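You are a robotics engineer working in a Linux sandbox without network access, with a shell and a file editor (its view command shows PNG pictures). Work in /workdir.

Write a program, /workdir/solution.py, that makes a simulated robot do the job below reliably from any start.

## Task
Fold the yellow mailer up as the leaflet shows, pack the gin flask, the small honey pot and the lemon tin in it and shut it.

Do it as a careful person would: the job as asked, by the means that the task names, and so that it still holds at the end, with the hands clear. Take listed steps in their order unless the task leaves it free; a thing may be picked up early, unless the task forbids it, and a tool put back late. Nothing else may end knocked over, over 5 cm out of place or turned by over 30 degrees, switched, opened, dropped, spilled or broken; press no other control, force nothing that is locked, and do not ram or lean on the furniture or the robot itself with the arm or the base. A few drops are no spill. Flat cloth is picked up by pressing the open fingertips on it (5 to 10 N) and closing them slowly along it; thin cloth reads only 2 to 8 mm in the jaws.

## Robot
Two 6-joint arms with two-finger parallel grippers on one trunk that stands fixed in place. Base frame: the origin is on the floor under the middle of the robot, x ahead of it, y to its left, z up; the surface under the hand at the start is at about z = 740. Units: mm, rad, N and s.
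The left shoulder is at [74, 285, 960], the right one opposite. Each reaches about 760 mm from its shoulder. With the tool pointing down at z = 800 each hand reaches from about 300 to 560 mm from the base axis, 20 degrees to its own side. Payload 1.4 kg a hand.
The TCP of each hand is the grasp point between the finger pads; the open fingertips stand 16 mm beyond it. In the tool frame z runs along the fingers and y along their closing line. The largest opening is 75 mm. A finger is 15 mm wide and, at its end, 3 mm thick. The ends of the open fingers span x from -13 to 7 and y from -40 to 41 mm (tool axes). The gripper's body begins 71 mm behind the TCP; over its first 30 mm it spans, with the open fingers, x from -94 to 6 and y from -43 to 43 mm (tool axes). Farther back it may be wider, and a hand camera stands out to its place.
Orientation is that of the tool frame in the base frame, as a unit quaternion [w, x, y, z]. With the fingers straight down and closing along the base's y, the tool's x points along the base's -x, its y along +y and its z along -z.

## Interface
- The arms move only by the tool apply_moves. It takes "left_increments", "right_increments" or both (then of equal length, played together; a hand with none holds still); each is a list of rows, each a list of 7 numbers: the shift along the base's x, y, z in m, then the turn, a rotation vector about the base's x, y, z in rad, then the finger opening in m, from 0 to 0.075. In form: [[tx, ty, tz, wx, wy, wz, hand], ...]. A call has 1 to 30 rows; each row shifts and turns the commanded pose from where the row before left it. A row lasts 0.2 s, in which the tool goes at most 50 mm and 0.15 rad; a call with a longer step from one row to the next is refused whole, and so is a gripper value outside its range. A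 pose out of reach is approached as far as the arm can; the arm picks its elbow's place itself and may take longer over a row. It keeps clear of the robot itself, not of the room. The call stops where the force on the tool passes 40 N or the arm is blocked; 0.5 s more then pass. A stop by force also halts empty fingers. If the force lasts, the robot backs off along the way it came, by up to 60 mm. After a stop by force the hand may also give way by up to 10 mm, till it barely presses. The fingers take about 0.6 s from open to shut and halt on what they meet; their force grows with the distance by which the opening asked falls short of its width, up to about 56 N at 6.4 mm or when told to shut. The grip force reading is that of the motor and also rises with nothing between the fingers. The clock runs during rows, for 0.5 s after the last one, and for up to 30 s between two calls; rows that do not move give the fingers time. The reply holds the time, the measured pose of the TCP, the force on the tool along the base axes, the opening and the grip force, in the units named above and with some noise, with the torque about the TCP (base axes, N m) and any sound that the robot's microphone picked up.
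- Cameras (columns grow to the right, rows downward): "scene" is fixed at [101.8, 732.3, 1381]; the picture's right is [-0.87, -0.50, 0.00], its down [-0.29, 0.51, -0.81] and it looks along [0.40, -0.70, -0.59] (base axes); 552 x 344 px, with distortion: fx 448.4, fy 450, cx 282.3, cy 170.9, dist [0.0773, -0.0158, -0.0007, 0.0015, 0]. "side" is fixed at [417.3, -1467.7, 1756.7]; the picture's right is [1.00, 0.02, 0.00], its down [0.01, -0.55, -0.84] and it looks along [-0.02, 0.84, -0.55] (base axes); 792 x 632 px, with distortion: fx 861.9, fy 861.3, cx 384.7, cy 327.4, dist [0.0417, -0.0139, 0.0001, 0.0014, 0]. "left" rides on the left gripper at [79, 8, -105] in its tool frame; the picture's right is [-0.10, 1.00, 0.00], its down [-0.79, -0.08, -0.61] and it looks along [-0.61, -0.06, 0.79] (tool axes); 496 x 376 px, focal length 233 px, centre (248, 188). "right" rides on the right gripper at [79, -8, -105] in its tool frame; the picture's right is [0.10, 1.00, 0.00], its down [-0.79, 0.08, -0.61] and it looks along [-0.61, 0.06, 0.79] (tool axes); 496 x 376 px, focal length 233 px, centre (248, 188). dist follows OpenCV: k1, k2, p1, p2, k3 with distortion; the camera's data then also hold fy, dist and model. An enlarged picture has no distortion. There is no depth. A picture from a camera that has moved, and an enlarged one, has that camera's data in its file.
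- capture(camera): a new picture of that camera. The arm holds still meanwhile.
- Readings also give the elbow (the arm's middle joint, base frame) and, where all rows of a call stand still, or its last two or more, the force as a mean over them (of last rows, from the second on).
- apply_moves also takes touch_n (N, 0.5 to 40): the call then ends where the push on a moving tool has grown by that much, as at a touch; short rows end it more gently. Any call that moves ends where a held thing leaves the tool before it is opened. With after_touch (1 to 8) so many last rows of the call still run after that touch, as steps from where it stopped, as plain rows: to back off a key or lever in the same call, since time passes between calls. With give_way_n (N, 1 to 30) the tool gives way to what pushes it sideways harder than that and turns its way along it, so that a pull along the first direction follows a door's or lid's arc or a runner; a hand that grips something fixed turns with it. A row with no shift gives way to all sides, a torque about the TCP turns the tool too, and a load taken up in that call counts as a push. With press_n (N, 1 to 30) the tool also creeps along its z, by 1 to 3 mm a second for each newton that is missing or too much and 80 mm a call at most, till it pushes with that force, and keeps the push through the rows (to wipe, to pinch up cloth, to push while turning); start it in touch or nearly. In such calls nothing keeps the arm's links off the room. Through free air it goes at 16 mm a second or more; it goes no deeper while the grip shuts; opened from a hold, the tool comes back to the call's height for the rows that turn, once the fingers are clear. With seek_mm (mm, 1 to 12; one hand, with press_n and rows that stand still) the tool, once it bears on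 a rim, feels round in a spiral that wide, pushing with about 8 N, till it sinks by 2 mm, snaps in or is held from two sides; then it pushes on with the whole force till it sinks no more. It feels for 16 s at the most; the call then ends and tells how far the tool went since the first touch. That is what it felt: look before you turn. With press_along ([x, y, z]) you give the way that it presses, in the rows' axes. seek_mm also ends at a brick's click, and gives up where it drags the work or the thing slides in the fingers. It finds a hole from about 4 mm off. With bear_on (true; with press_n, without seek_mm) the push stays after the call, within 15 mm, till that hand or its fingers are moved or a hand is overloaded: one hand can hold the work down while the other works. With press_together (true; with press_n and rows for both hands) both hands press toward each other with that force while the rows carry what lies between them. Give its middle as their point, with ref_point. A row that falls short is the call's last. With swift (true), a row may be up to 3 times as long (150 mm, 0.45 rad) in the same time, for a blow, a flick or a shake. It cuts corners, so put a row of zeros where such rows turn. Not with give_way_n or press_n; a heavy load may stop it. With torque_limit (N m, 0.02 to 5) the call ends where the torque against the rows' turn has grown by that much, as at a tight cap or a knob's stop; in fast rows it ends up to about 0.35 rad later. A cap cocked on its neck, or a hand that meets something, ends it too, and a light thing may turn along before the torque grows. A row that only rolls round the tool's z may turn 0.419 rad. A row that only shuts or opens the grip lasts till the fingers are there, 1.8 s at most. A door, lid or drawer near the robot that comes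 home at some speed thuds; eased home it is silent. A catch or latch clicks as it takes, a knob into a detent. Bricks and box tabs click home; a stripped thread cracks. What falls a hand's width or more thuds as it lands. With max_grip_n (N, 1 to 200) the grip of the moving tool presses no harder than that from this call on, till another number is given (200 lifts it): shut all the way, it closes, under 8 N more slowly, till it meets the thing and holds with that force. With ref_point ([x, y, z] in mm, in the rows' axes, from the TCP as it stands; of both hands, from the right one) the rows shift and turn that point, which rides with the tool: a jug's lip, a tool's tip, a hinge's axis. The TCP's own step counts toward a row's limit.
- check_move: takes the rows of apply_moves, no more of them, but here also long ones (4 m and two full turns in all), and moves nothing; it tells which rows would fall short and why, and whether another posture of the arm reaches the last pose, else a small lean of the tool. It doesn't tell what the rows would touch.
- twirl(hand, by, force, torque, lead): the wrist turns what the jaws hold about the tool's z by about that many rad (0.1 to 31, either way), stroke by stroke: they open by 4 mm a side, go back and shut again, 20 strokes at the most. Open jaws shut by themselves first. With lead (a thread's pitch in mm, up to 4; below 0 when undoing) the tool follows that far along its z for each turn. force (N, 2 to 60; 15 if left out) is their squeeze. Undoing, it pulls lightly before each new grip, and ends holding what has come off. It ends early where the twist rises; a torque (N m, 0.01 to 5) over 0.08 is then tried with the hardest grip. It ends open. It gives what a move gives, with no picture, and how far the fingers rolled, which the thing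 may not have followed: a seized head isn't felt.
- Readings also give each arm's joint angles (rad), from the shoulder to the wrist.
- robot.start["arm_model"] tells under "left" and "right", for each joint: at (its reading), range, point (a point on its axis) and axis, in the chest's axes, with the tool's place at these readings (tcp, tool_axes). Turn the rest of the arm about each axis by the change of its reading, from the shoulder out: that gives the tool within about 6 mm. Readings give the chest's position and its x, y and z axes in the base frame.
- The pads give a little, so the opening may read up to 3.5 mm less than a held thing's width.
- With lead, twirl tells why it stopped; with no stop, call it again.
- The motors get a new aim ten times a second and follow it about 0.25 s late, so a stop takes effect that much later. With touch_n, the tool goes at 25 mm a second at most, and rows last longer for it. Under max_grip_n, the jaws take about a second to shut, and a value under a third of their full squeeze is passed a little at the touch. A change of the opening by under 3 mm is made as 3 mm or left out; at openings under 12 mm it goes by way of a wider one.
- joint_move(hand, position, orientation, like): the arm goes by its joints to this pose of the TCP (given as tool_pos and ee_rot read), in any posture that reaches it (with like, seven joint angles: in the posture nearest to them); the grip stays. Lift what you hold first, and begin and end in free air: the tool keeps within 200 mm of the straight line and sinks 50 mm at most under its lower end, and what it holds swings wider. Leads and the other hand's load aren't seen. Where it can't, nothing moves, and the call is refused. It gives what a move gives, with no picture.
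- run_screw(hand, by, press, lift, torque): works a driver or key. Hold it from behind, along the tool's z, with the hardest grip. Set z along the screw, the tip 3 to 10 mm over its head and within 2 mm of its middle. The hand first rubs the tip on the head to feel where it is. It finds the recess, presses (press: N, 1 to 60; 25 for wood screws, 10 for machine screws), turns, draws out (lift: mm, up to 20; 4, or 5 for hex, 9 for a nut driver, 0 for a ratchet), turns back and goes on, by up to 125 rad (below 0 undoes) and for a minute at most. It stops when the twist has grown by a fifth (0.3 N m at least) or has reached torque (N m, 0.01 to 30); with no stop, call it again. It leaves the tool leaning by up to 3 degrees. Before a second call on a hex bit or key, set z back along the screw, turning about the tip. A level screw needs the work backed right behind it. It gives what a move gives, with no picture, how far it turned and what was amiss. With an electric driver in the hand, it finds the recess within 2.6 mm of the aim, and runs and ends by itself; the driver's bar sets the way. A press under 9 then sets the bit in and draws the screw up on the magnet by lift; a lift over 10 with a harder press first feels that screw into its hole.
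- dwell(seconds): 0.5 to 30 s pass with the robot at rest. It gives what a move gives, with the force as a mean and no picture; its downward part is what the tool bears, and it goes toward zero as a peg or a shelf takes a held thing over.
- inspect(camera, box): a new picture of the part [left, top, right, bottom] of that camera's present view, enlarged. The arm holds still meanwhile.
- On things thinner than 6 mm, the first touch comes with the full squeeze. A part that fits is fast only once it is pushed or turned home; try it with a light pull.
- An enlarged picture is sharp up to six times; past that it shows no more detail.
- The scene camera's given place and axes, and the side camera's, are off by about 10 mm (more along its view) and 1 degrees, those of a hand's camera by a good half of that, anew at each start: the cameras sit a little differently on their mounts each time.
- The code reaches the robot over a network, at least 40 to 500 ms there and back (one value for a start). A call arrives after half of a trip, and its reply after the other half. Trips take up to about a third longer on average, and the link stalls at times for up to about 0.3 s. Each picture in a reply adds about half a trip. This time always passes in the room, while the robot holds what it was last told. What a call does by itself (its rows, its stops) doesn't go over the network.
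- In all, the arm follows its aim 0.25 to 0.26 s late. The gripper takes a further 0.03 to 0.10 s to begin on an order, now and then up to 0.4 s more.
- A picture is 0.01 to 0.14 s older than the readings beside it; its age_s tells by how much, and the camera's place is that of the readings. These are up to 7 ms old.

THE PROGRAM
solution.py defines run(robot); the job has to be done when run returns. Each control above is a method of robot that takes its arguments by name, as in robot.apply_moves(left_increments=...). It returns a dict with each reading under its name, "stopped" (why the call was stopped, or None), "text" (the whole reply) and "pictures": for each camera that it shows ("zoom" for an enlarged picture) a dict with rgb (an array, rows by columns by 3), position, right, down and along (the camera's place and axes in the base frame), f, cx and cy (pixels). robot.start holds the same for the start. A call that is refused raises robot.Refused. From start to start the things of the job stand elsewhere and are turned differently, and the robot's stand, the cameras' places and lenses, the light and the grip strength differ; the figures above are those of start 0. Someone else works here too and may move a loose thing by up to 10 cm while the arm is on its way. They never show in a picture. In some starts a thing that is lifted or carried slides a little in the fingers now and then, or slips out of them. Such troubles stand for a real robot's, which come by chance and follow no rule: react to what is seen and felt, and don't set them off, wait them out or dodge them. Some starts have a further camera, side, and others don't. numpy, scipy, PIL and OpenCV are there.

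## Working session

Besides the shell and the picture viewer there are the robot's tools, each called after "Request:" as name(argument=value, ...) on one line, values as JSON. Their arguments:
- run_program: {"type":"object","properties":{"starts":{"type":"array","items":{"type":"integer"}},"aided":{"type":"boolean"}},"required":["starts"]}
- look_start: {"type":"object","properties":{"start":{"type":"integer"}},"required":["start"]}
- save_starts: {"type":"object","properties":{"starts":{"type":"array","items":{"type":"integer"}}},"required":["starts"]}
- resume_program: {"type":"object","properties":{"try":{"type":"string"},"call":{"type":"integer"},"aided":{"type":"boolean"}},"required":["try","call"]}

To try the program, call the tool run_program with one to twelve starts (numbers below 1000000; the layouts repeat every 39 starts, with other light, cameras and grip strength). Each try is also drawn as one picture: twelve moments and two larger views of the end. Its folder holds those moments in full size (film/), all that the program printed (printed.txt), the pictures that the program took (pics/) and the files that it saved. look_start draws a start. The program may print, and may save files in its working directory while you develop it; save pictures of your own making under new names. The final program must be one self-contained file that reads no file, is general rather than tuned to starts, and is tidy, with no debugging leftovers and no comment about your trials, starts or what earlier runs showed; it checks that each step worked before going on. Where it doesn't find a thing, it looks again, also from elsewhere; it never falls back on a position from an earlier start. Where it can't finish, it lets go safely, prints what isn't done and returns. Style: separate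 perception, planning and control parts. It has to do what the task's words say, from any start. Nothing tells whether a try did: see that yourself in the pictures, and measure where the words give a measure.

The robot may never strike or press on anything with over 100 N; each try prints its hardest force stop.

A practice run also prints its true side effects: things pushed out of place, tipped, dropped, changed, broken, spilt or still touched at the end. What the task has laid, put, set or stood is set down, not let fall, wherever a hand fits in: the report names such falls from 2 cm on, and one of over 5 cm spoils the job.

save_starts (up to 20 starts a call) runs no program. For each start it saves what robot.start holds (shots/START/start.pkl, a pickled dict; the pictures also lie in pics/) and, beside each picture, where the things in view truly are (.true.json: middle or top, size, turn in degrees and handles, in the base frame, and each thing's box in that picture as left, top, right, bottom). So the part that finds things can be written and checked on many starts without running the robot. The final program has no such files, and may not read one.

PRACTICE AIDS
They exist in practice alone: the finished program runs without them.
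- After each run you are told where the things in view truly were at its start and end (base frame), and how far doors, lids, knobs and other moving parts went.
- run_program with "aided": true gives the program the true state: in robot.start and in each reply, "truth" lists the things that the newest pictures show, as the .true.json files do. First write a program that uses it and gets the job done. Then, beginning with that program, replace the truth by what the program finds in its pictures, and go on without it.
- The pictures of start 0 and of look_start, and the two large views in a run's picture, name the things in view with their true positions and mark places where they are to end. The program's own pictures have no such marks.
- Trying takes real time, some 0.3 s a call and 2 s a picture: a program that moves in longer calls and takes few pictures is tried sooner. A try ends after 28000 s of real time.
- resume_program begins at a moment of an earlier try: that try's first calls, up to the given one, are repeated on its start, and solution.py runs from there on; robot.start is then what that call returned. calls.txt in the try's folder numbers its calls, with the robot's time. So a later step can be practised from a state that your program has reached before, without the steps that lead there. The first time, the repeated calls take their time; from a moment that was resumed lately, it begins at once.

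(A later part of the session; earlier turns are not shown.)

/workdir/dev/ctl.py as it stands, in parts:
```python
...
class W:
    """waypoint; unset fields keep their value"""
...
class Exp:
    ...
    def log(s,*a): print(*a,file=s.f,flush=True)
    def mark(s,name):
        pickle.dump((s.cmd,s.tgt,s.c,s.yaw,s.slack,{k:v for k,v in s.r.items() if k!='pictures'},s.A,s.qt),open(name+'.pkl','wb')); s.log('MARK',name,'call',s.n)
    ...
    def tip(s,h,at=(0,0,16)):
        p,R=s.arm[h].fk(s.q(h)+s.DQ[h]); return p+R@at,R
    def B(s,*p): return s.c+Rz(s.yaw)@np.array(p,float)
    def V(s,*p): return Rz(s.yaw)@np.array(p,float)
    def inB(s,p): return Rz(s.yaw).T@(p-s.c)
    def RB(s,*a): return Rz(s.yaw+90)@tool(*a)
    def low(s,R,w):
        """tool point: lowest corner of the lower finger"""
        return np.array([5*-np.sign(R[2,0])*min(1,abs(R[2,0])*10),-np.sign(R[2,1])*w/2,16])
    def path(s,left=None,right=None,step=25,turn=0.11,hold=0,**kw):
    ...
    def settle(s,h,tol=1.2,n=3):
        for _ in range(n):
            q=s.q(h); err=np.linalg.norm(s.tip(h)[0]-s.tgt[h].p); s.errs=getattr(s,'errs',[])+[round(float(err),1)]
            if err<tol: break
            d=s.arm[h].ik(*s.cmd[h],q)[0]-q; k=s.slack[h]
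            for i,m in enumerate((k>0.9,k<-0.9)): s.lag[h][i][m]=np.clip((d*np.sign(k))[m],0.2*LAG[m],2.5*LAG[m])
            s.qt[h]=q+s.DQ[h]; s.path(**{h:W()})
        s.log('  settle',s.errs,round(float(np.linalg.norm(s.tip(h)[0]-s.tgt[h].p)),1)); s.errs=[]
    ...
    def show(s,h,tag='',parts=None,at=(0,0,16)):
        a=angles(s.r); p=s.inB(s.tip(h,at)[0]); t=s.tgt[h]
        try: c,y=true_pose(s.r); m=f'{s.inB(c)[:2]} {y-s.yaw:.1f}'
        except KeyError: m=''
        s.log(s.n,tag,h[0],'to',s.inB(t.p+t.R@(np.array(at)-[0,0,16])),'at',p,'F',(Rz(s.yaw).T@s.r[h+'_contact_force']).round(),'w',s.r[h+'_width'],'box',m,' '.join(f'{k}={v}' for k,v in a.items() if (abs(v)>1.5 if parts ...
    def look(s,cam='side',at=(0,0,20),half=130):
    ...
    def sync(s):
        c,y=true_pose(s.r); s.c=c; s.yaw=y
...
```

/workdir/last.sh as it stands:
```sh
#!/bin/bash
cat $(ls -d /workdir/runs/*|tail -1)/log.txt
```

```bash
cd /workdir
cat > solution.py <<'E'
import sys; sys.path.insert(0,'/workdir/dev')
from ctl import *
@guard
def run(robot):
    e=Exp(robot,'032_start0/end'); B=e.B; V=e.V; P=['front','feR']; e.sync()
    w=75; R=e.RB(90,0,-22); a=e.low(R,w)
    def arc(t,r,x,off=3): t=np.radians(t); u=np.array([0,-np.cos(t),np.sin(t)]); n=np.array([0,-np.sin(t),-np.cos(t)]); return B(x,-54,0)+V(*(u*r+n*off))
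    e.path(right=[W(B(125,-115,70),R,w,at=a),W(B(110,-116,8),at=a)],step=15); e.settle('right'); e.show('right',at=a)
    e.path(right=[W(B(110,-116,0),at=a),W(B(110,-106,0),at=a,F=V(0,5,0))],step=3); e.show('right',0,P,at=a); e.look('side',(100,-100,0),40)
    for x,z in((110,3),(108,6),(103,9),(97,12),(88,15),(75,18),(60,20)):
        e.path(right=W(B(x,-106+z*z/110,z),at=a),step=2); e.show('right',0,P,at=a)
    e.look('side',(100,-100,0),50); e.mark('under')
    for t in (30,40,50,60):
        e.path(right=W(arc(t,52,60,5),at=a,F=V(0,3,0)),step=3); e.show('right',t,P,at=a)
    e.path(right=W(F=(0,0,0)));e.path(right=[W(B(60,-125,45),at=a)]); e.show('right','off',P,at=a); e.look('side'); e.mark('end')
E
```

```text
(no output)
```

Request:
resume_program(try="032_start0", call=31, aided=true)

```text
start 0: the program ran to its end; ended at 70 s after 20 calls; force stops 0; side effects: kit box is still touched; kit box back is still touched; picture: runs/037_start0/film.png
truly, at the start (base frame, mm): yellow mailer middle [398.0, -63.0, 741.0], turned -98.0 degrees; gin flask middle [425.0, 259.0, 751.0], turned 180.0 degrees; yellow mailer inside top [402.0, -63.0, 743.0], turned -98.0 degrees; small honey pot middle [303.0, -439.0, 756.0], turned 156.0 degrees; lemon tin middle [421.0, -387.0, 749.0], turned 136.0 degrees; yellow mailer left front ear middle [334.0, 62.0, 741.0], turned to -0.0 degrees (shut 90.0, open 0.0); yellow mailer front wall middle [317.0, -50.0, 741.0], turned to 0.0 degrees (shut 90.0, open 0.0); yellow mailer left outer wall middle [416.0, 59.0, 741.0], turned to -0.0 degrees (shut 90.0, open 0.0); yellow mailer left wall top middle [421.0, 91.0, 741.0], turned to 0.0 degrees (shut 90.0, open 0.0); yellow mailer right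 inner wall middle [371.0, -247.0, 741.0], turned to 0.0 degrees (shut 90.0, open 0.0); yellow mailer right wall top middle [376.0, -216.0, 741.0], turned to 0.0 degrees (shut 90.0, open 0.0); yellow mailer right front ear middle [301.0, -163.0, 741.0], turned to -0.0 degrees (shut 90.0, open 0.0); yellow mailer right outer wall middle [381.0, -184.0, 741.0], turned to -0.0 degrees (shut 90.0, open 0.0); yellow mailer left inner wall middle [426.0, 122.0, 741.0], turned to 0.0 degrees (shut 90.0, open 0.0); yellow mailer left back ear middle [496.0, 38.0, 741.0], turned to 0.0 degrees (shut 90.0, open 0.0); yellow mailer right back ear middle [463.0, -187.0, 741.0], turned to 0.0 degrees (shut 90.0, open 0.0)
truly, at the end (base frame, mm): yellow mailer middle [409.0, -64.0, 741.0], turned -95.0 degrees; gin flask middle [425.0, 259.0, 751.0], turned 180.0 degrees; yellow mailer inside top [413.0, -65.0, 743.0], turned -95.0 degrees; small honey pot middle [303.0, -439.0, 756.0], turned 156.0 degrees; lemon tin middle [421.0, -387.0, 749.0], turned 136.0 degrees; yellow mailer left outer wall middle [419.0, 58.0, 742.0], turned to 0.4 degrees (shut 90.0, open 0.0); yellow mailer right front ear middle [318.0, -169.0, 750.0], turned to 20.5 degrees (shut 90.0, open 0.0); yellow mailer left back ear middle [500.0, 42.0, 742.0], turned to 0.3 degrees (shut 90.0, open 0.0); yellow mailer back wall middle [492.0, -71.0, 741.0], turned to 0.0 degrees (shut 90.0, open 0.0); yellow mailer front wall middle [326.0, -58.0, 742.0], turned to 1.1 degrees (shut 90.0, open 0.0); yellow mailer left wall top middle [422.0, 90.0, 742.0], turned to -0.0 degrees (shut 90.0, open 0.0); yellow mailer left front ear middle [337.0, 56.0, 742.0], turned to 0.1 degrees (shut 90.0, open 0.0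); yellow mailer left inner wall middle [424.0, 122.0, 742.0], turned to -0.0 degrees (shut 90.0, open 0.0); yellow mailer right outer wall middle [398.0, -187.0, 742.0], turned to 0.3 degrees (shut 90.0, open 0.0); yellow mailer right wall top middle [396.0, -219.0, 742.0], turned to -0.0 degrees (shut 90.0, open 0.0); yellow mailer left lid wing middle [582.0, 25.0, 742.0], turned to 0.0 degrees (shut 90.0, open 0.0)
truly, parts that move: yellow mailer left front ear turns from 90 (shut) to 0 (open) degrees: -0 at the start, -0 to 0.1 on the way, 0.1 at the end; yellow mailer front wall turns from 90 (shut) to 0 (open) degrees: 0 at the start, 0 to 5.9 on the way, 1.1 at the end; yellow mailer left outer wall turns from 90 (shut) to 0 (open) degrees: -0 at the start, -0 to 0.4 on the way, 0.4 at the end; yellow mailer left wall top turns from 90 (shut) to 0 (open) degrees: 0 at the start, 0 to 0 on the way, -0 at the end; yellow mailer right inner wall turns from 90 (shut) to 0 (open) degrees: 0 at the start, 0 to 0 on the way, -0 at the end; yellow mailer right wall top turns from 90 (shut) to 0 (open) degrees: 0 at the start, 0 to 0 on the way, -0 at the end; yellow mailer right front ear turns from 90 (shut) to 0 (open) degrees: -0 at the start, -0 to 25.4 on the way, 20.5 at the end; yellow mailer right outer wall turns from 90 (shut) to 0 (open) degrees: -0 at the start, -0 to 0.3 on the way, 0.3 at the end
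```

```bash
cd /workdir; ./last.sh
```

```text
  settle [1.7, 2.6, 0.9] 0.9
3  r to [ 110. -116.    8.] at [ 110.2 -115.7    8.9] F [-0. -1. -4.] w 75.0 box [0. 0.] 0.0 feR=18.9
4 0 r to [ 110. -106.    0.] at [ 107.1 -106.9    0.7] F [  2. -10.  -0.] w 75.0 box [0. 0.] 0.0 feR=11.9 front=0.0
6 0 r to [ 110.  -105.9    3. ] at [ 107.1 -106.8    3.2] F [-0. -5. -4.] w 75.0 box [-0.1  1. ] -0.0 feR=16.8 front=1.5
7 0 r to [ 108.  -105.7    6. ] at [ 106.4 -106.4    6.5] F [ 1. -3. -5.] w 75.0 box [-0.1  1. ] -0.0 feR=21.7 front=4.1
8 0 r to [ 103.  -105.3    9. ] at [ 106.3 -106.2    9.3] F [ 2. -2. -4.] w 75.0 box [0.9 1.1] -0.0 feR=25.4 front=5.9
9 0 r to [  97.  -104.7   12. ] at [ 90.3 -84.8  18.5] F [ 0.  0. -1.] w 75.0 box [0.9 1.1] -0.0 feR=20.6 front=1.1
10 0 r to [  88. -104.   15.] at [ 78.6 -78.2  25.6] F [ 3. -1.  0.] w 75.0 box [0.9 1.1] -0.0 feR=20.6 front=1.1
GAP 7
11 0 r to [  75.  -103.1   18. ] at [ 70.8 -77.6  28.2] F [ 5. -2.  1.] w 75.0 box [0.9 1.1] -0.0 feR=20.6 front=1.1
GAP 6
12 0 r to [  60.  -102.4   20. ] at [ 71.6 -80.8  32.7] F [11. -5.  6.] w 75.0 box [-0.1  1. ] -0.0 feR=20.6 front=1.1
MARK under call 13
GAP 6
14 30 r to [  60.  -101.5   21.7] at [ 70.4 -81.7  32.5] F [ 5. -0.  0.] w 75.0 box [-0.1  1. ] 0.0 feR=20.6 front=1.1
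GAP 5
15 40 r to [ 60.  -97.   29.6] at [ 71.2 -84.1  35.4] F [ 4. -2. -3.] w 75.0 box [-0.1  1. ] 0.0 feR=20.6 front=1.1
GAP 4
16 50 r to [ 60.  -91.3  36.6] at [ 59.8 -76.5  43.5] F [-1.  0. -1.] w 75.0 box [-0.1  1. ] 0.0 feR=20.5 front=1.1
GAP 0
17 60 r to [ 60.  -84.3  42.5] at [ 56.  -68.8  48.9] F [-1. -1. -1.] w 75.0 box [-0.1  1. ] 0.0 feR=20.5 front=1.1
GAP 0
19 off r to [  60. -125.   45.] at [  62.4 -124.4   46.9] F [-3.  4. -2.] w 75.0 box [-0.1  1. ] 0.0 feR=20.5 front=1.1
MARK end call 20
```

```bash
cd /workdir
cat > solution.py <<'E'
import sys; sys.path.insert(0,'/workdir/dev')
from ctl import *
@guard
def run(robot):
    e=Exp(robot,'032_start0/end'); B=e.B; V=e.V; P=['front','feR']; e.sync()
    w=75; R=e.RB(90,0,-36); a=np.array([0,e.low(R,w)[1],16])
    def arc(t,r,x,off=3): t=np.radians(t); u=np.array([0,-np.cos(t),np.sin(t)]); n=np.array([0,-np.sin(t),-np.cos(t)]); return B(x,-54,0)+V(*(u*r+n*off))
    e.path(right=[W(B(125,-110,70),R,w,at=a),W(B(123,-114,8),at=a)],step=15); e.settle('right'); e.show('right',at=a)
    e.path(right=[W(B(123,-114,-0.5),at=a),W(B(121,-98,-0.5),at=a,F=V(0,3,-1))],step=3); e.show('right',0,P,at=a); e.look('side',(110,-100,0),40)
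    for x,z in((115,0),(110,1),(105,2),(100,3),(95,5),(90,8)):
        e.path(right=W(B(x,-98,z),at=a,F=V(-2,5,0)),step=2); e.show('right',0,P,at=a)
    e.look('side',(100,-100,0),50); e.mark('under')
    for t in (20,30,40,50,60):
        e.path(right=W(arc(t,48,92,5),at=a,F=V(0,4,2)),step=3); e.show('right',t,P,at=a)
    e.look('side')
    e.path(right=W(F=(0,0,0)));e.path(right=[W(B(95,-120,35),at=a)]); e.show('right','off',P,at=a); e.look('side'); e.mark('end')
E
```

```text
(no output)
```

Request:
resume_program(try="032_start0", call=31, aided=true)

```text
start 0: the program ran to its end; ended at 52 s after 5 calls; force stops 1, the hardest at 40 N; side effects: kit box is still touched; kit box back is still touched; picture: runs/038_start0/film.png
truly, at the start (base frame, mm): yellow mailer middle [398.0, -63.0, 741.0], turned -98.0 degrees; gin flask middle [425.0, 259.0, 751.0], turned 180.0 degrees; yellow mailer inside top [402.0, -63.0, 743.0], turned -98.0 degrees; small honey pot middle [303.0, -439.0, 756.0], turned 156.0 degrees; lemon tin middle [421.0, -387.0, 749.0], turned 136.0 degrees; yellow mailer left front ear middle [334.0, 62.0, 741.0], turned to -0.0 degrees (shut 90.0, open 0.0); yellow mailer front wall middle [317.0, -50.0, 741.0], turned to 0.0 degrees (shut 90.0, open 0.0); yellow mailer left outer wall middle [416.0, 59.0, 741.0], turned to -0.0 degrees (shut 90.0, open 0.0); yellow mailer left wall top middle [421.0, 91.0, 741.0], turned to 0.0 degrees (shut 90.0, open 0.0); yellow mailer right inner wall middle [371.0, -247.0, 741.0], turned to 0.0 degrees (shut 90.0, open 0.0); yellow mailer right wall top middle [376.0, -216.0, 741.0], turned to 0.0 degrees (shut 90.0, open 0.0); yellow mailer right front ear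 middle [301.0, -163.0, 741.0], turned to -0.0 degrees (shut 90.0, open 0.0); yellow mailer right outer wall middle [381.0, -184.0, 741.0], turned to -0.0 degrees (shut 90.0, open 0.0); yellow mailer left inner wall middle [426.0, 122.0, 741.0], turned to 0.0 degrees (shut 90.0, open 0.0); yellow mailer left back ear middle [496.0, 38.0, 741.0], turned to 0.0 degrees (shut 90.0, open 0.0); yellow mailer right back ear middle [463.0, -187.0, 741.0], turned to 0.0 degrees (shut 90.0, open 0.0)
truly, at the end (base frame, mm): yellow mailer middle [409.0, -65.0, 741.0], turned -95.0 degrees; gin flask middle [425.0, 259.0, 751.0], turned 180.0 degrees; yellow mailer inside top [413.0, -65.0, 743.0], turned -95.0 degrees; small honey pot middle [303.0, -439.0, 756.0], turned 156.0 degrees; lemon tin middle [421.0, -387.0, 749.0], turned 136.0 degrees; yellow mailer right front ear middle [318.0, -170.0, 749.0], turned to 18.9 degrees (shut 90.0, open 0.0); yellow mailer left outer wall middle [419.0, 57.0, 742.0], turned to 0.4 degrees (shut 90.0, open 0.0); yellow mailer left back ear middle [500.0, 41.0, 742.0], turned to 0.3 degrees (shut 90.0, open 0.0); yellow mailer back wall middle [492.0, -72.0, 742.0], turned to 0.0 degrees (shut 90.0, open 0.0); yellow mailer right outer wall middle [398.0, -187.0, 742.0], turned to 0.3 degrees (shut 90.0, open 0.0); yellow mailer left wall top middle [422.0, 89.0, 742.0], turned to -0.0 degrees (shut 90.0, open 0.0); yellow mailer right wall top middle [396.0, -219.0, 742.0], turned to -0.0 degrees (shut 90.0, open 0.0); yellow mailer left front ear middle [337.0, 55.0, 742.0], turned to 0.1 degrees (shut 90.0, open 0.0); yellow mailer right inner wall middle [393.0, -251.0, 742.0], turned to -0.0 degrees (shut 90.0, open 0.0);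 yellow mailer front wall middle [326.0, -58.0, 742.0], turned to 0.0 degrees (shut 90.0, open 0.0); yellow mailer left inner wall middle [425.0, 121.0, 742.0], turned to -0.0 degrees (shut 90.0, open 0.0)
truly, parts that move: yellow mailer left front ear turns from 90 (shut) to 0 (open) degrees: -0 at the start, -0 to 0.1 on the way, 0.1 at the end; yellow mailer front wall turns from 90 (shut) to 0 (open) degrees: 0 at the start, 0 to 0 on the way, 0 at the end; yellow mailer left outer wall turns from 90 (shut) to 0 (open) degrees: -0 at the start, -0 to 0.4 on the way, 0.4 at the end; yellow mailer left wall top turns from 90 (shut) to 0 (open) degrees: 0 at the start, 0 to 0 on the way, -0 at the end; yellow mailer right inner wall turns from 90 (shut) to 0 (open) degrees: 0 at the start, 0 to 0 on the way, -0 at the end; yellow mailer right wall top turns from 90 (shut) to 0 (open) degrees: 0 at the start, 0 to 0 on the way, -0 at the end; yellow mailer right front ear turns from 90 (shut) to 0 (open) degrees: -0 at the start, -0 to 18.9 on the way, 18.9 at the end; yellow mailer right outer wall turns from 90 (shut) to 0 (open) degrees: -0 at the start, -0 to 0.3 on the way, 0.3 at the end
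ERR stopped
```

```bash
cd /workdir; ./last.sh
```

```text
  settle [3.0, 1.7, 0.2] 0.2
3  r to [ 123. -114.    8.] at [ 122.9 -114.1    7.9] F [-4.  2. -2.] w 75.0 box [0. 0.] 0.0 feR=18.9
TEXT ['stops so far: 1, the hardest at 40 N', 'stopped in row 9 (right hand): the force on the tool passed its limit at 40 N (the readings are from after the stop); the commanded pose is now the measured one']
```

View /workdir/v/a.png

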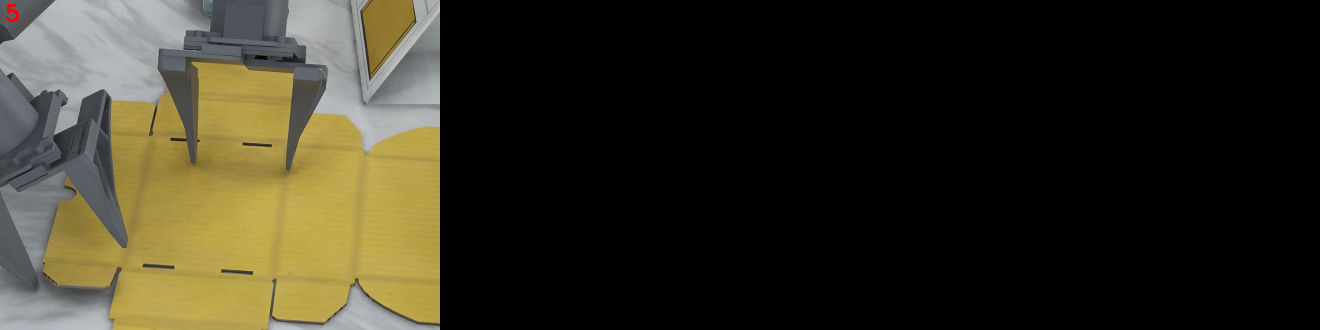

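```bash
cd /workdir; tail -4 runs/038_start0/calls.txt; ls runs/038_start0 runs/038_start0/film
```

```text
33 48.8 s apply_moves
34 49.6 s apply_moves
35 52.3 s apply_moves
36 52.4 s inspect
runs/038_start0:
calls.txt
film
film.png
hist.pkl
log.txt
pics
printed.txt
solution.py

runs/038_start0/film:
00_41s.png
01_41s.png
02_41s.png
03_48s.png
04_48s.png
05_48s.png
06_48s.png
07_48s.png
08_48s.png
09_52s.png
10_52s.png
11_52s.png
```

```bash
cd /workdir
sed -i "s/W(B(123,-114,-0.5),at=a),W(B(121,-98,-0.5),at=a,F=V(0,3,-1))/W(B(123,-114,2),at=a),W(B(121,-99,2),at=a,F=V(0,2,0))/; s/((115,0),(110,1),(105,2),(100,3),(95,5),(90,8))/((115,2),(110,2.5),(105,3),(100,4),(95,6),(90,8))/" solution.py
```

```text
(no output)
```

Request:
resume_program(try="032_start0", call=31, aided=true)

```text
start 0: the program ran to its end; ended at 68 s after 21 calls; force stops 0; side effects: kit box is still touched; kit box back is still touched; picture: runs/039_start0/film.png
truly, at the start (base frame, mm): yellow mailer middle [398.0, -63.0, 741.0], turned -98.0 degrees; gin flask middle [425.0, 259.0, 751.0], turned 180.0 degrees; yellow mailer inside top [402.0, -63.0, 743.0], turned -98.0 degrees; small honey pot middle [303.0, -439.0, 756.0], turned 156.0 degrees; lemon tin middle [421.0, -387.0, 749.0], turned 136.0 degrees; yellow mailer left front ear middle [334.0, 62.0, 741.0], turned to -0.0 degrees (shut 90.0, open 0.0); yellow mailer front wall middle [317.0, -50.0, 741.0], turned to 0.0 degrees (shut 90.0, open 0.0); yellow mailer left outer wall middle [416.0, 59.0, 741.0], turned to -0.0 degrees (shut 90.0, open 0.0); yellow mailer left wall top middle [421.0, 91.0, 741.0], turned to 0.0 degrees (shut 90.0, open 0.0); yellow mailer right inner wall middle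 [371.0, -247.0, 741.0], turned to 0.0 degrees (shut 90.0, open 0.0); yellow mailer right wall top middle [376.0, -216.0, 741.0], turned to 0.0 degrees (shut 90.0, open 0.0); yellow mailer right front ear middle [301.0, -163.0, 741.0], turned to -0.0 degrees (shut 90.0, open 0.0); yellow mailer right outer wall middle [381.0, -184.0, 741.0], turned to -0.0 degrees (shut 90.0, open 0.0); yellow mailer left inner wall middle [426.0, 122.0, 741.0], turned to 0.0 degrees (shut 90.0, open 0.0); yellow mailer left back ear middle [496.0, 38.0, 741.0], turned to 0.0 degrees (shut 90.0, open 0.0); yellow mailer right back ear middle [463.0, -187.0, 741.0], turned to 0.0 degrees (shut 90.0, open 0.0)
truly, at the end (base frame, mm): yellow mailer middle [409.0, -65.0, 741.0], turned -94.0 degrees; gin flask middle [425.0, 259.0, 751.0], turned 180.0 degrees; yellow mailer inside top [413.0, -65.0, 743.0], turned -94.0 degrees; small honey pot middle [303.0, -439.0, 756.0], turned 156.0 degrees; lemon tin middle [421.0, -387.0, 749.0], turned 136.0 degrees; yellow mailer right front ear middle [322.0, -165.0, 761.0], turned to 43.4 degrees (shut 90.0, open 0.0); yellow mailer left outer wall middle [419.0, 57.0, 742.0], turned to 0.4 degrees (shut 90.0, open 0.0); yellow mailer left back ear middle [499.0, 42.0, 742.0], turned to 0.3 degrees (shut 90.0, open 0.0); yellow mailer back wall middle [492.0, -71.0, 741.0], turned to 0.0 degrees (shut 90.0, open 0.0); yellow mailer left wall top middle [421.0, 90.0, 742.0], turned to -0.0 degrees (shut 90.0, open 0.0); yellow mailer left front ear middle [337.0, 55.0, 745.0], turned to 0.1 degrees (shut 90.0, open 0.0); yellow mailer front wall middle [327.0, -58.0, 745.0], turned to 6.9 degrees (shut 90.0, open 0.0); yellow mailer right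 outer wall middle [400.0, -187.0, 742.0], turned to 0.3 degrees (shut 90.0, open 0.0); yellow mailer left inner wall middle [424.0, 121.0, 742.0], turned to -0.0 degrees (shut 90.0, open 0.0); yellow mailer right wall top middle [398.0, -219.0, 742.0], turned to -0.0 degrees (shut 90.0, open 0.0); yellow mailer right inner wall middle [395.0, -251.0, 742.0], turned to -0.0 degrees (shut 90.0, open 0.0)
truly, parts that move: yellow mailer left front ear turns from 90 (shut) to 0 (open) degrees: -0 at the start, -0 to 0.1 on the way, 0.1 at the end; yellow mailer front wall turns from 90 (shut) to 0 (open) degrees: 0 at the start, 0 to 21.4 on the way, 6.9 at the end; yellow mailer left outer wall turns from 90 (shut) to 0 (open) degrees: -0 at the start, -0 to 0.4 on the way, 0.4 at the end; yellow mailer left wall top turns from 90 (shut) to 0 (open) degrees: 0 at the start, 0 to 0 on the way, -0 at the end; yellow mailer right inner wall turns from 90 (shut) to 0 (open) degrees: 0 at the start, 0 to 0 on the way, -0 at the end; yellow mailer right wall top turns from 90 (shut) to 0 (open) degrees: 0 at the start, 0 to 0 on the way, -0 at the end; yellow mailer right front ear turns from 90 (shut) to 0 (open) degrees: -0 at the start, -0 to 84 on the way, 43.4 at the end; yellow mailer right outer wall turns from 90 (shut) to 0 (open) degrees: -0 at the start, -0 to 0.3 on the way, 0.3 at the end
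```

```bash
cd /workdir; ./last.sh
```

```text
  settle [3.0, 1.7, 0.2] 0.2
3  r to [ 123. -114.    8.] at [ 122.9 -114.1    7.9] F [-4.  2. -2.] w 75.0 box [0. 0.] 0.0 feR=18.9
4 0 r to [121. -99.   2.] at [ 119.7 -104.6    1. ] F [-0. -9.  5.] w 75.0 box [0. 0.] 0.0 feR=14.6 front=0.0
6 0 r to [115. -98.   2.] at [ 119.  -104.1    1.7] F [ 6. -7.  3.] w 75.0 box [0. 0.] 0.0 feR=14.9 front=0.0
7 0 r to [110.  -98.    2.5] at [ 117.8 -104.5    1.9] F [ 6. -6.  3.] w 75.0 box [-0.1  1. ] 0.0 feR=15.5 front=0.0
8 0 r to [105. -98.   3.] at [ 116.3 -103.9    1.9] F [ 7. -5.  2.] w 75.0 box [-0.1  1. ] 0.0 feR=20.0 front=0.0
9 0 r to [100. -98.   4.] at [ 114.  -103.8    2.1] F [ 8. -5.  3.] w 75.0 box [-0.1  1. ] 0.0 feR=26.5 front=0.1
10 0 r to [ 95. -98.   6.] at [ 111.7 -103.7    4. ] F [ 7. -4.  1.] w 75.0 box [-0.1  1. ] 0.0 feR=32.8 front=1.4
11 0 r to [ 90. -98.   8.] at [ 110.  -103.5    6.1] F [10. -5.  1.] w 75.0 box [-0.1  1. ] 0.0 feR=38.1 front=2.9
MARK under call 12
13 20 r to [  92.  -100.8   11.7] at [ 110.2 -102.5   13.7] F [-1. -1. -4.] w 75.0 box [-0.1  1. ] 0.0 feR=41.1 front=9.7
14 30 r to [ 92.  -98.1  19.7] at [ 109.4 -100.5   19.7] F [ 1. -3. -8.] w 75.0 box [-0.1  1. ] 0.0 feR=53.1 front=12.0
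15 40 r to [ 92. -94.  27.] at [105.6 -98.5  27.2] F [-0. -3. -7.] w 75.0 box [-0.1  1. ] 0.0 feR=73.6 front=13.9
16 50 r to [ 92.  -88.7  33.6] at [104.9 -95.7  31.7] F [ 2. -5. -5.] w 75.0 box [-0.1  1. ] 0.0 feR=79.1 front=16.5
17 60 r to [ 92.  -82.3  39.1] at [105.  -90.6  37. ] F [ 1. -5. -6.] w 75.0 box [0.9 1.1] 0.6 feR=83.0 front=21.4
20 off r to [  95. -120.   35.] at [ 103.5 -123.9   35. ] F [-3.  3. -2.] w 75.0 box [0.9 1.1] 0.6 feR=43.4 front=6.9
MARK end call 21
```

```bash
cd /workdir
tail -1 runs/039_start0/calls.txt; cat > solution.py <<'E'
import sys; sys.path.insert(0,'/workdir/dev')
from ctl import *
@guard
def run(robot):
    e=Exp(robot,'039_start0/end'); B=e.B; V=e.V; P=['front','feR']; e.sync()
    def ear(t,r=34,off=4.5): t=np.radians(t); return B(90+r*np.cos(t)+off*np.sin(t),-80,3+r*np.sin(t)-off*np.cos(t))
    def wait(T): e.r=robot.dwell(seconds=T); e.n+=1; e.show('right',f'dwell {T}',P)
    R=e.RB(0,0,30)
    e.path(right=[W(B(150,-120,60),R,0),W(B(145,-80,22))],step=20); wait(10)
    last=50
    for t,T in((90,0),(90,10),(120,0),(150,0),(175,0)):
        e.path(right=[W(ear(k)) for k in range(last+10,t,15)]+[W(ear(t))],step=6); e.show('right',t,P)
        if T: wait(T)
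        e.path(right=[W(ear(k)) for k in range(t-15,55,-15)]+[W(B(145,-80,30))],step=8); e.show('right','free',P); wait(3)
    wait(20); e.look('side'); e.mark('end')
E
```

```text
52 67.7 s inspect
```

Request:
resume_program(try="039_start0", call=52, aided=true)

```text
start 0: the program ran to its end; ended at 167 s after 20 calls; force stops 0; side effects: kit box is still touched; kit box back is still touched; picture: runs/040_start0/film.png
truly, at the start (base frame, mm): yellow mailer middle [398.0, -63.0, 741.0], turned -98.0 degrees; gin flask middle [425.0, 259.0, 751.0], turned 180.0 degrees; yellow mailer inside top [402.0, -63.0, 743.0], turned -98.0 degrees; small honey pot middle [303.0, -439.0, 756.0], turned 156.0 degrees; lemon tin middle [421.0, -387.0, 749.0], turned 136.0 degrees; yellow mailer left front ear middle [334.0, 62.0, 741.0], turned to -0.0 degrees (shut 90.0, open 0.0); yellow mailer front wall middle [317.0, -50.0, 741.0], turned to 0.0 degrees (shut 90.0, open 0.0); yellow mailer left outer wall middle [416.0, 59.0, 741.0], turned to -0.0 degrees (shut 90.0, open 0.0); yellow mailer left wall top middle [421.0, 91.0, 741.0], turned to 0.0 degrees (shut 90.0, open 0.0); yellow mailer right inner wall middle [371.0, -247.0, 741.0], turned to 0.0 degrees (shut 90.0, open 0.0); yellow mailer right wall top middle [376.0, -216.0, 741.0], turned to 0.0 degrees (shut 90.0, open 0.0); yellow mailer right front ear middle [301.0, -163.0, 741.0], turned to -0.0 degrees (shut 90.0, open 0.0); yellow mailer right outer wall middle [381.0, -184.0, 741.0], turned to -0.0 degrees (shut 90.0, open 0.0); yellow mailer left inner wall middle [426.0, 122.0, 741.0], turned to 0.0 degrees (shut 90.0, open 0.0); yellow mailer left back ear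 middle [496.0, 38.0, 741.0], turned to 0.0 degrees (shut 90.0, open 0.0); yellow mailer right back ear middle [463.0, -187.0, 741.0], turned to 0.0 degrees (shut 90.0, open 0.0)
truly, at the end (base frame, mm): yellow mailer middle [409.0, -65.0, 741.0], turned -94.0 degrees; gin flask middle [425.0, 259.0, 751.0], turned 180.0 degrees; yellow mailer inside top [413.0, -65.0, 743.0], turned -94.0 degrees; small honey pot middle [303.0, -439.0, 756.0], turned 156.0 degrees; lemon tin middle [421.0, -387.0, 749.0], turned 136.0 degrees; yellow mailer right front ear middle [323.0, -150.0, 767.0], turned to 85.7 degrees (shut 90.0, open 0.0); yellow mailer left outer wall middle [419.0, 57.0, 742.0], turned to 0.3 degrees (shut 90.0, open 0.0); yellow mailer left back ear middle [500.0, 42.0, 742.0], turned to 0.2 degrees (shut 90.0, open 0.0); yellow mailer back wall middle [492.0, -71.0, 741.0], turned to 0.0 degrees (shut 90.0, open 0.0); yellow mailer right wall top middle [397.0, -219.0, 742.0], turned to -0.0 degrees (shut 90.0, open 0.0); yellow mailer right inner wall middle [395.0, -251.0, 742.0], turned to -0.0 degrees (shut 90.0, open 0.0); yellow mailer right outer wall middle [400.0, -187.0, 742.0], turned to 0.2 degrees (shut 90.0, open 0.0); yellow mailer left wall top middle [422.0, 90.0, 742.0], turned to -0.0 degrees (shut 90.0, open 0.0); yellow mailer left front ear middle [337.0, 55.0, 744.0], turned to 0.0 degrees (shut 90.0, open 0.0); yellow mailer front wall middle [327.0, -58.0, 744.0], turned to 5.1 degrees (shut 90.0, open 0.0); yellow mailer left inner wall middle [424.0, 121.0, 742.0], turned to -0.0 degrees (shut 90.0, open 0.0)
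truly, parts that move: yellow mailer left front ear turns from 90 (shut) to 0 (open) degrees: -0 at the start, -0 to 0.1 on the way, 0 at the end; yellow mailer front wall turns from 90 (shut) to 0 (open) degrees: 0 at the start, 0 to 21.4 on the way, 5.1 at the end; yellow mailer left outer wall turns from 90 (shut) to 0 (open) degrees: -0 at the start, -0 to 0.4 on the way, 0.3 at the end; yellow mailer left wall top turns from 90 (shut) to 0 (open) degrees: 0 at the start, 0 to 0 on the way, -0 at the end; yellow mailer right inner wall turns from 90 (shut) to 0 (open) degrees: 0 at the start, 0 to 0 on the way, -0 at the end; yellow mailer right wall top turns from 90 (shut) to 0 (open) degrees: 0 at the start, 0 to 0 on the way, -0 at the end; yellow mailer right front ear turns from 90 (shut) to 0 (open) degrees: -0 at the start, -0 to 167 on the way, 85.7 at the end; yellow mailer right outer wall turns from 90 (shut) to 0 (open) degrees: -0 at the start, -0 to 0.3 on the way, 0.2 at the end
```

```bash
cd /workdir; ./last.sh
```

```text
2 dwell 10 r to [145. -80.  22.] at [145.3 -81.1  22.7] F [ 1. -3.  2.] w 0.0 box [0. 0.] 0.0 feR=43.4 front=6.9
3 90 r to [ 94.5 -80.   37. ] at [ 96.6 -80.   37. ] F [ 1. -1. -2.] w 0.0 box [0. 0.] 0.0 feR=80.6 front=5.7
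4 free r to [145. -80.  30.] at [146.3 -84.6  28.3] F [-1. -5.  2.] w 0.0 box [0. 0.] 0.0 feR=43.7 front=5.7
5 dwell 3 r to [145. -80.  30.] at [146.5 -84.3  28.3] F [-1. -3.  1.] w 0.0 box [0. 0.] 0.0 feR=43.7 front=5.7
6 90 r to [ 94.5 -80.   37. ] at [ 96.8 -80.7  36.3] F [ 1.  2. -3.] w 0.0 box [0. 0.] 0.0 feR=80.0 front=5.6
7 dwell 10 r to [ 94.5 -80.   37. ] at [ 96.5 -80.3  36.6] F [ 1.  0. -3.] w 0.0 box [0. 0.] 0.0 feR=80.8 front=5.7
8 free r to [145. -80.  30.] at [145.6 -84.4  28.3] F [-1. -4.  1.] w 0.0 box [0. 0.] 0.0 feR=45.0 front=5.6
9 dwell 3 r to [145. -80.  30.] at [146.3 -83.6  28.6] F [-1. -3.  2.] w 0.0 box [0. 0.] 0.0 feR=45.0 front=5.6
10 120 r to [ 76.9 -80.   34.7] at [ 79.1 -81.1  33.2] F [ 3. -3.  1.] w 0.0 box [0. 0.] 0.0 feR=109.5 front=5.7
11 free r to [145. -80.  30.] at [145.6 -85.3  28.4] F [-1. -3.  1.] w 0.0 box [0. 0.] 0.0 feR=54.2 front=5.7
12 dwell 3 r to [145. -80.  30.] at [145.8 -84.   28.6] F [-1. -3.  0.] w 0.0 box [0. 0.] 0.0 feR=54.2 front=5.7
13 150 r to [ 62.8 -80.   23.9] at [ 65.  -81.8  23.6] F [ 4. -5.  3.] w 0.0 box [0. 0.] 0.0 feR=139.0 front=5.4
14 free r to [145. -80.  30.] at [145.1 -83.7  29. ] F [-1. -3.  2.] w 0.0 box [0. 0.] 0.0 feR=70.8 front=5.3
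15 dwell 3 r to [145. -80.  30.] at [145.1 -83.4  29. ] F [-1. -3.  2.] w 0.0 box [0. 0.] 0.0 feR=70.8 front=5.3
16 175 r to [ 56.5 -80.   10.4] at [ 56.3 -81.8  11. ] F [ 3. -2.  4.] w 0.0 box [0. 0.] 0.0 feR=167.0 front=5.2
17 free r to [145. -80.  30.] at [145.5 -85.1  28.8] F [-1. -0.  1.] w 0.0 box [0. 0.] 0.0 feR=85.8 front=5.1
18 dwell 3 r to [145. -80.  30.] at [145.6 -85.2  28.7] F [-1. -2.  1.] w 0.0 box [0. 0.] 0.0 feR=85.8 front=5.1
19 dwell 20 r to [145. -80.  30.] at [146.  -85.2  28.6] F [ 0. -1.  1.] w 0.0 box [0. 0.] 0.0 feR=85.7 front=5.1
MARK end call 20
```

```bash
cd /workdir
N=$(tail -1 runs/040_start0/calls.txt|cut -d' ' -f1); echo $N; cat > solution.py <<'E'
import sys; sys.path.insert(0,'/workdir/dev')
from ctl import *
@guard
def run(robot):
    e=Exp(robot,'040_start0/end'); B=e.B; V=e.V; P=['front','feR']; e.sync()
    w=30; R=e.RB(90,0,-20); a=np.array([0,e.low(R,w)[1],16]); X=55
    def arc(t,r,off=3): t=np.radians(t); u=np.array([0,-np.cos(t),np.sin(t)]); n=np.array([0,-np.sin(t),-np.cos(t)]); return B(X,-54,0)+V(*(u*r+n*off))
    e.path(right=[W(B(145,-90,80)),W(B(X,-120,80),R,w,at=a),W(B(X,-118,8),at=a)],step=15); e.settle('right'); e.show('right',at=a)
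    e.path(right=[W(B(X,-118,0),at=a),W(B(X,-110,0),at=a,F=V(0,5,0))],step=2); e.show('right',0,P,at=a); e.look('side',(X,-111,0),25)
    for t in (8,14,20,30,40,50):
        e.path(right=W(arc(t,56,4),at=a,F=V(0,5,0)),step=3); e.show('right',t,P,at=a)
    e.path(right=W(F=(0,0,0)));e.path(right=[W(B(X,-125,40),at=a)]); e.show('right','off',P,at=a); e.look('side'); e.mark('lifted')
    e.path(right=[W(B(X,-120,40),w=0),W(B(X,-118,6))]);
    for t in (30,50,70,85,95,105,115):
        e.path(right=W(arc(t,47,4.5),e.RB(90,0,-25)),step=5); e.show('right',t,P)
    e.look('side')
    for t in (95,85,70,50,30):
        e.path(right=W(arc(t,47,4.5)),step=5); e.show('right',t,P)
    e.look('side'); e.mark('end')
E
```

```text
72
```

Request:
resume_program(try="040_start0", call=72, aided=true)

```text
start 0: the program ran to its end; ended at 203 s after 29 calls; force stops 0; side effects: kit box is still touched; picture: runs/041_start0/film.png
truly, at the start (base frame, mm): yellow mailer middle [398.0, -63.0, 741.0], turned -98.0 degrees; gin flask middle [425.0, 259.0, 751.0], turned 180.0 degrees; yellow mailer inside top [402.0, -63.0, 743.0], turned -98.0 degrees; small honey pot middle [303.0, -439.0, 756.0], turned 156.0 degrees; lemon tin middle [421.0, -387.0, 749.0], turned 136.0 degrees; yellow mailer left front ear middle [334.0, 62.0, 741.0], turned to -0.0 degrees (shut 90.0, open 0.0); yellow mailer front wall middle [317.0, -50.0, 741.0], turned to 0.0 degrees (shut 90.0, open 0.0); yellow mailer left outer wall middle [416.0, 59.0, 741.0], turned to -0.0 degrees (shut 90.0, open 0.0); yellow mailer left wall top middle [421.0, 91.0, 741.0], turned to 0.0 degrees (shut 90.0, open 0.0); yellow mailer right inner wall middle [371.0, -247.0, 741.0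], turned to 0.0 degrees (shut 90.0, open 0.0); yellow mailer right wall top middle [376.0, -216.0, 741.0], turned to 0.0 degrees (shut 90.0, open 0.0); yellow mailer right front ear middle [301.0, -163.0, 741.0], turned to -0.0 degrees (shut 90.0, open 0.0); yellow mailer right outer wall middle [381.0, -184.0, 741.0], turned to -0.0 degrees (shut 90.0, open 0.0); yellow mailer left inner wall middle [426.0, 122.0, 741.0], turned to 0.0 degrees (shut 90.0, open 0.0); yellow mailer left back ear middle [496.0, 38.0, 741.0], turned to 0.0 degrees (shut 90.0, open 0.0); yellow mailer right back ear middle [463.0, -187.0, 741.0], turned to 0.0 degrees (shut 90.0, open 0.0)
truly, at the end (base frame, mm): yellow mailer middle [423.0, -64.0, 741.0], turned -87.0 degrees; gin flask middle [425.0, 259.0, 751.0], turned 180.0 degrees; yellow mailer inside top [427.0, -63.0, 743.0], turned -87.0 degrees; small honey pot middle [303.0, -439.0, 756.0], turned 156.0 degrees; lemon tin middle [421.0, -387.0, 749.0], turned 136.0 degrees; yellow mailer front wall middle [342.0, -68.0, 751.0], turned to 20.4 degrees (shut 90.0, open 0.0); yellow mailer right front ear middle [356.0, -159.0, 773.0], turned to 85.6 degrees (shut 90.0, open 0.0); yellow mailer left outer wall middle [416.0, 59.0, 742.0], turned to 0.3 degrees (shut 90.0, open 0.0); yellow mailer back wall middle [506.0, -59.0, 742.0], turned to 0.0 degrees (shut 90.0, open 0.0); yellow mailer left back ear middle [498.0, 54.0, 742.0], turned to 0.3 degrees (shut 90.0, open 0.0); yellow mailer left wall top middle [414.0, 91.0, 742.0], turned to -0.0 degrees (shut 90.0, open 0.0); yellow mailer left front ear middle [337.0, 45.0, 751.0], turned to 0.0 degrees (shut 90.0, open 0.0); yellow mailer left inner wall middle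 [412.0, 123.0, 742.0], turned to -0.0 degrees (shut 90.0, open 0.0); yellow mailer right outer wall middle [429.0, -186.0, 742.0], turned to 0.0 degrees (shut 90.0, open 0.0); yellow mailer left lid wing middle [582.0, 48.0, 742.0], turned to 0.0 degrees (shut 90.0, open 0.0); yellow mailer lid middle [587.0, -55.0, 742.0], turned to -0.0 degrees (shut 90.0, open 0.0)
truly, parts that move: yellow mailer left front ear turns from 90 (shut) to 0 (open) degrees: -0 at the start, -0 to 0.1 on the way, 0 at the end; yellow mailer front wall turns from 90 (shut) to 0 (open) degrees: 0 at the start, 0 to 47 on the way, 20.4 at the end; yellow mailer left outer wall turns from 90 (shut) to 0 (open) degrees: -0 at the start, -0 to 0.4 on the way, 0.3 at the end; yellow mailer left wall top turns from 90 (shut) to 0 (open) degrees: 0 at the start, 0 to 0 on the way, -0 at the end; yellow mailer right inner wall turns from 90 (shut) to 0 (open) degrees: 0 at the start, 0 to 0 on the way, -0 at the end; yellow mailer right wall top turns from 90 (shut) to 0 (open) degrees: 0 at the start, 0 to 0 on the way, -0 at the end; yellow mailer right front ear turns from 90 (shut) to 0 (open) degrees: -0 at the start, -0 to 167 on the way, 85.6 at the end; yellow mailer right outer wall turns from 90 (shut) to 0 (open) degrees: -0 at the start, -0 to 0.3 on the way, 0 at the end
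```

```bash
cd /workdir; ./last.sh
```

```text
  settle [2.3, 1.8, 1.0] 1.0
3  r to [  55. -118.    8.] at [  56.  -118.3    7.7] F [ 0. -1. -1.] w 29.9 box [0. 0.] -0.5 feR=85.7 front=5.1
4 0 r to [  55. -110.    0.] at [  53.3 -107.     0.8] F [ 3. -8.  1.] w 30.4 box [0. 0.] 0.0 feR=85.7 front=4.9
6 8 r to [  55.  -110.     3.8] at [  53.1 -106.3    4.9] F [-3. -3. -5.] w 30.4 box [0. 0.] 0.0 feR=85.7 front=8.5
7 14 r to [  55.  -109.3    9.7] at [  53.1 -105.5   10.5] F [-1. -5. -6.] w 30.4 box [0. 0.] 0.0 feR=85.7 front=14.3
8 20 r to [  55.  -108.    15.4] at [  53.4 -104.2   14.9] F [-0. -3. -6.] w 30.4 box [0. 0.] 0.0 feR=85.7 front=18.8
9 30 r to [  55.  -104.5   24.5] at [  53.3 -101.4   22.6] F [-1. -3. -6.] w 30.4 box [-0.1  1. ] 0.0 feR=85.7 front=26.7
10 40 r to [ 55.  -99.5  32.9] at [ 53.5 -96.2  31.7] F [ 2. -5. -6.] w 30.4 box [-0.1  1. ] 0.0 feR=85.7 front=37.1
11 50 r to [ 55.  -93.1  40.3] at [ 53.7 -89.6  39.8] F [-0. -3. -6.] w 30.4 box [-0.1  1. ] 0.0 feR=85.7 front=47.0
13 off r to [  55. -125.   40.] at [  54.2 -124.8   40.6] F [-4.  3. -2.] w 29.9 box [-0.1  1. ] 0.0 feR=85.7 front=19.1
MARK lifted call 14
16 30 r to [ 55.  -97.   19.6] at [  59.7 -106.7   16.4] F [-1. -2. -1.] w 0.0 box [-0.1  1. ] 0.0 feR=85.7 front=21.1
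17 50 r to [ 55.  -87.7  33.1] at [  59.6 -101.5   26.5] F [-1. -2. -4.] w 0.0 box [-0.1  1. ] 0.0 feR=85.7 front=32.2
18 70 r to [ 55.  -74.3  42.6] at [ 60.  -96.6  33.3] F [-0. -5. -3.] w 0.0 box [-0.1  1. ] 0.0 feR=85.7 front=40.7
19 85 r to [ 55.  -62.6  46.4] at [ 60.8 -93.6  35.4] F [  3. -11.   2.] w 0.0 box [-0.1  1. ] 0.1 feR=85.7 front=43.8
20 95 r to [ 55.  -54.4  47.2] at [ 61.8 -91.7  35.8] F [  3. -12.   4.] w 0.0 box [-0.1  2. ] 0.4 feR=85.7 front=44.3
21 105 r to [ 55.  -46.2  46.6] at [ 65.8 -87.   33.6] F [  5. -13.   5.] w 0.0 box [0.6 6.1] 3.0 feR=85.7 front=41.4
GAP 7
22 115 r to [ 55.  -38.2  44.5] at [ 70.3 -78.7  29.8] F [  2. -10.   2.] w 0.0 box [-2.  13.9] 7.3 feR=85.6 front=36.1
24 95 r to [ 55.  -54.4  47.2] at [ 68.4 -76.7  35.6] F [ 0.  0. -1.] w 0.0 box [-2.  13.9] 7.3 feR=85.6 front=41.8
25 85 r to [ 55.  -62.6  46.4] at [ 53.8 -65.6  46.3] F [-2.  2. -1.] w 0.0 box [-2.  13.9] 7.3 feR=85.6 front=20.4
26 70 r to [ 55.  -74.3  42.6] at [ 55.2 -75.4  43.7] F [-3.  3. -2.] w 0.0 box [-2.  13.9] 7.3 feR=85.6 front=20.4
27 50 r to [ 55.  -87.7  33.1] at [ 55.5 -89.7  32.8] F [3. 1. 4.] w 0.0 box [-2.  13.9] 7.3 front=20.4 feR=85.6
28 30 r to [ 55.  -97.   19.6] at [ 56.2 -98.8  19.5] F [1. 1. 2.] w 0.0 box [-2.  13.9] 7.3 front=20.4 feR=85.6
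MARK end call 29
```

```bash
cd /workdir
cat > solution.py <<'E'
import sys; sys.path.insert(0,'/workdir/dev')
from ctl import *
@guard
def run(robot):
    e=Exp(robot,'028_start0/held'); B=e.B; V=e.V; P=['front']; X=72
    def arc(t,r,f=0): t=np.radians(t); u=np.array([0,-np.cos(t),np.sin(t)]); return W(B(X,-54,0)+V(*u)*r,F=-V(*u)*f,at=a)
    for roll,pitch,F,w in((6,0,5,60),(20,0,5,30),(12,-7,5,36),(12,7,5,36),(6,-7,5,60),(6,7,5,60),(12,0,3,36),(28,0,5,30),(4,0,5,75)):
        R=e.RB(90,pitch,-roll); a=e.low(R,w); e.sync()
        e.path(right=[W(B(X,-122,25),R,w,at=a,F=(0,0,0)),W(B(X,-115,6),at=a)],step=15); e.settle('right')
        e.path(right=[W(B(X,-115,-1),at=a),W(F=V(0,0,-4))],step=3); z0=e.inB(e.tip('right',a)[0])[2]
        e.path(right=[W(B(X,-111,-1),at=a,F=V(0,F,-4))],step=2); e.show('right',(roll,pitch,F,round(z0,1)),P,at=a)
        e.path(right=W(F=V(0,F,0))); out=[]
        for t in(2,5,8,11,14):
            e.path(right=arc(t,57,F),step=1); out.append((e.A['front'],round(float(e.inB(e.tip('right',a)[0])[2]),1)))
            if t>4 and e.A['front']<2: break
        e.log('    ',out)
        if e.A['front']>8: e.path(right=arc(3,57,F),step=2)
        e.path(right=W(F=(0,0,0))); e.path(right=arc(10,75)); e.A={}
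E
```

```text
(no output)
```

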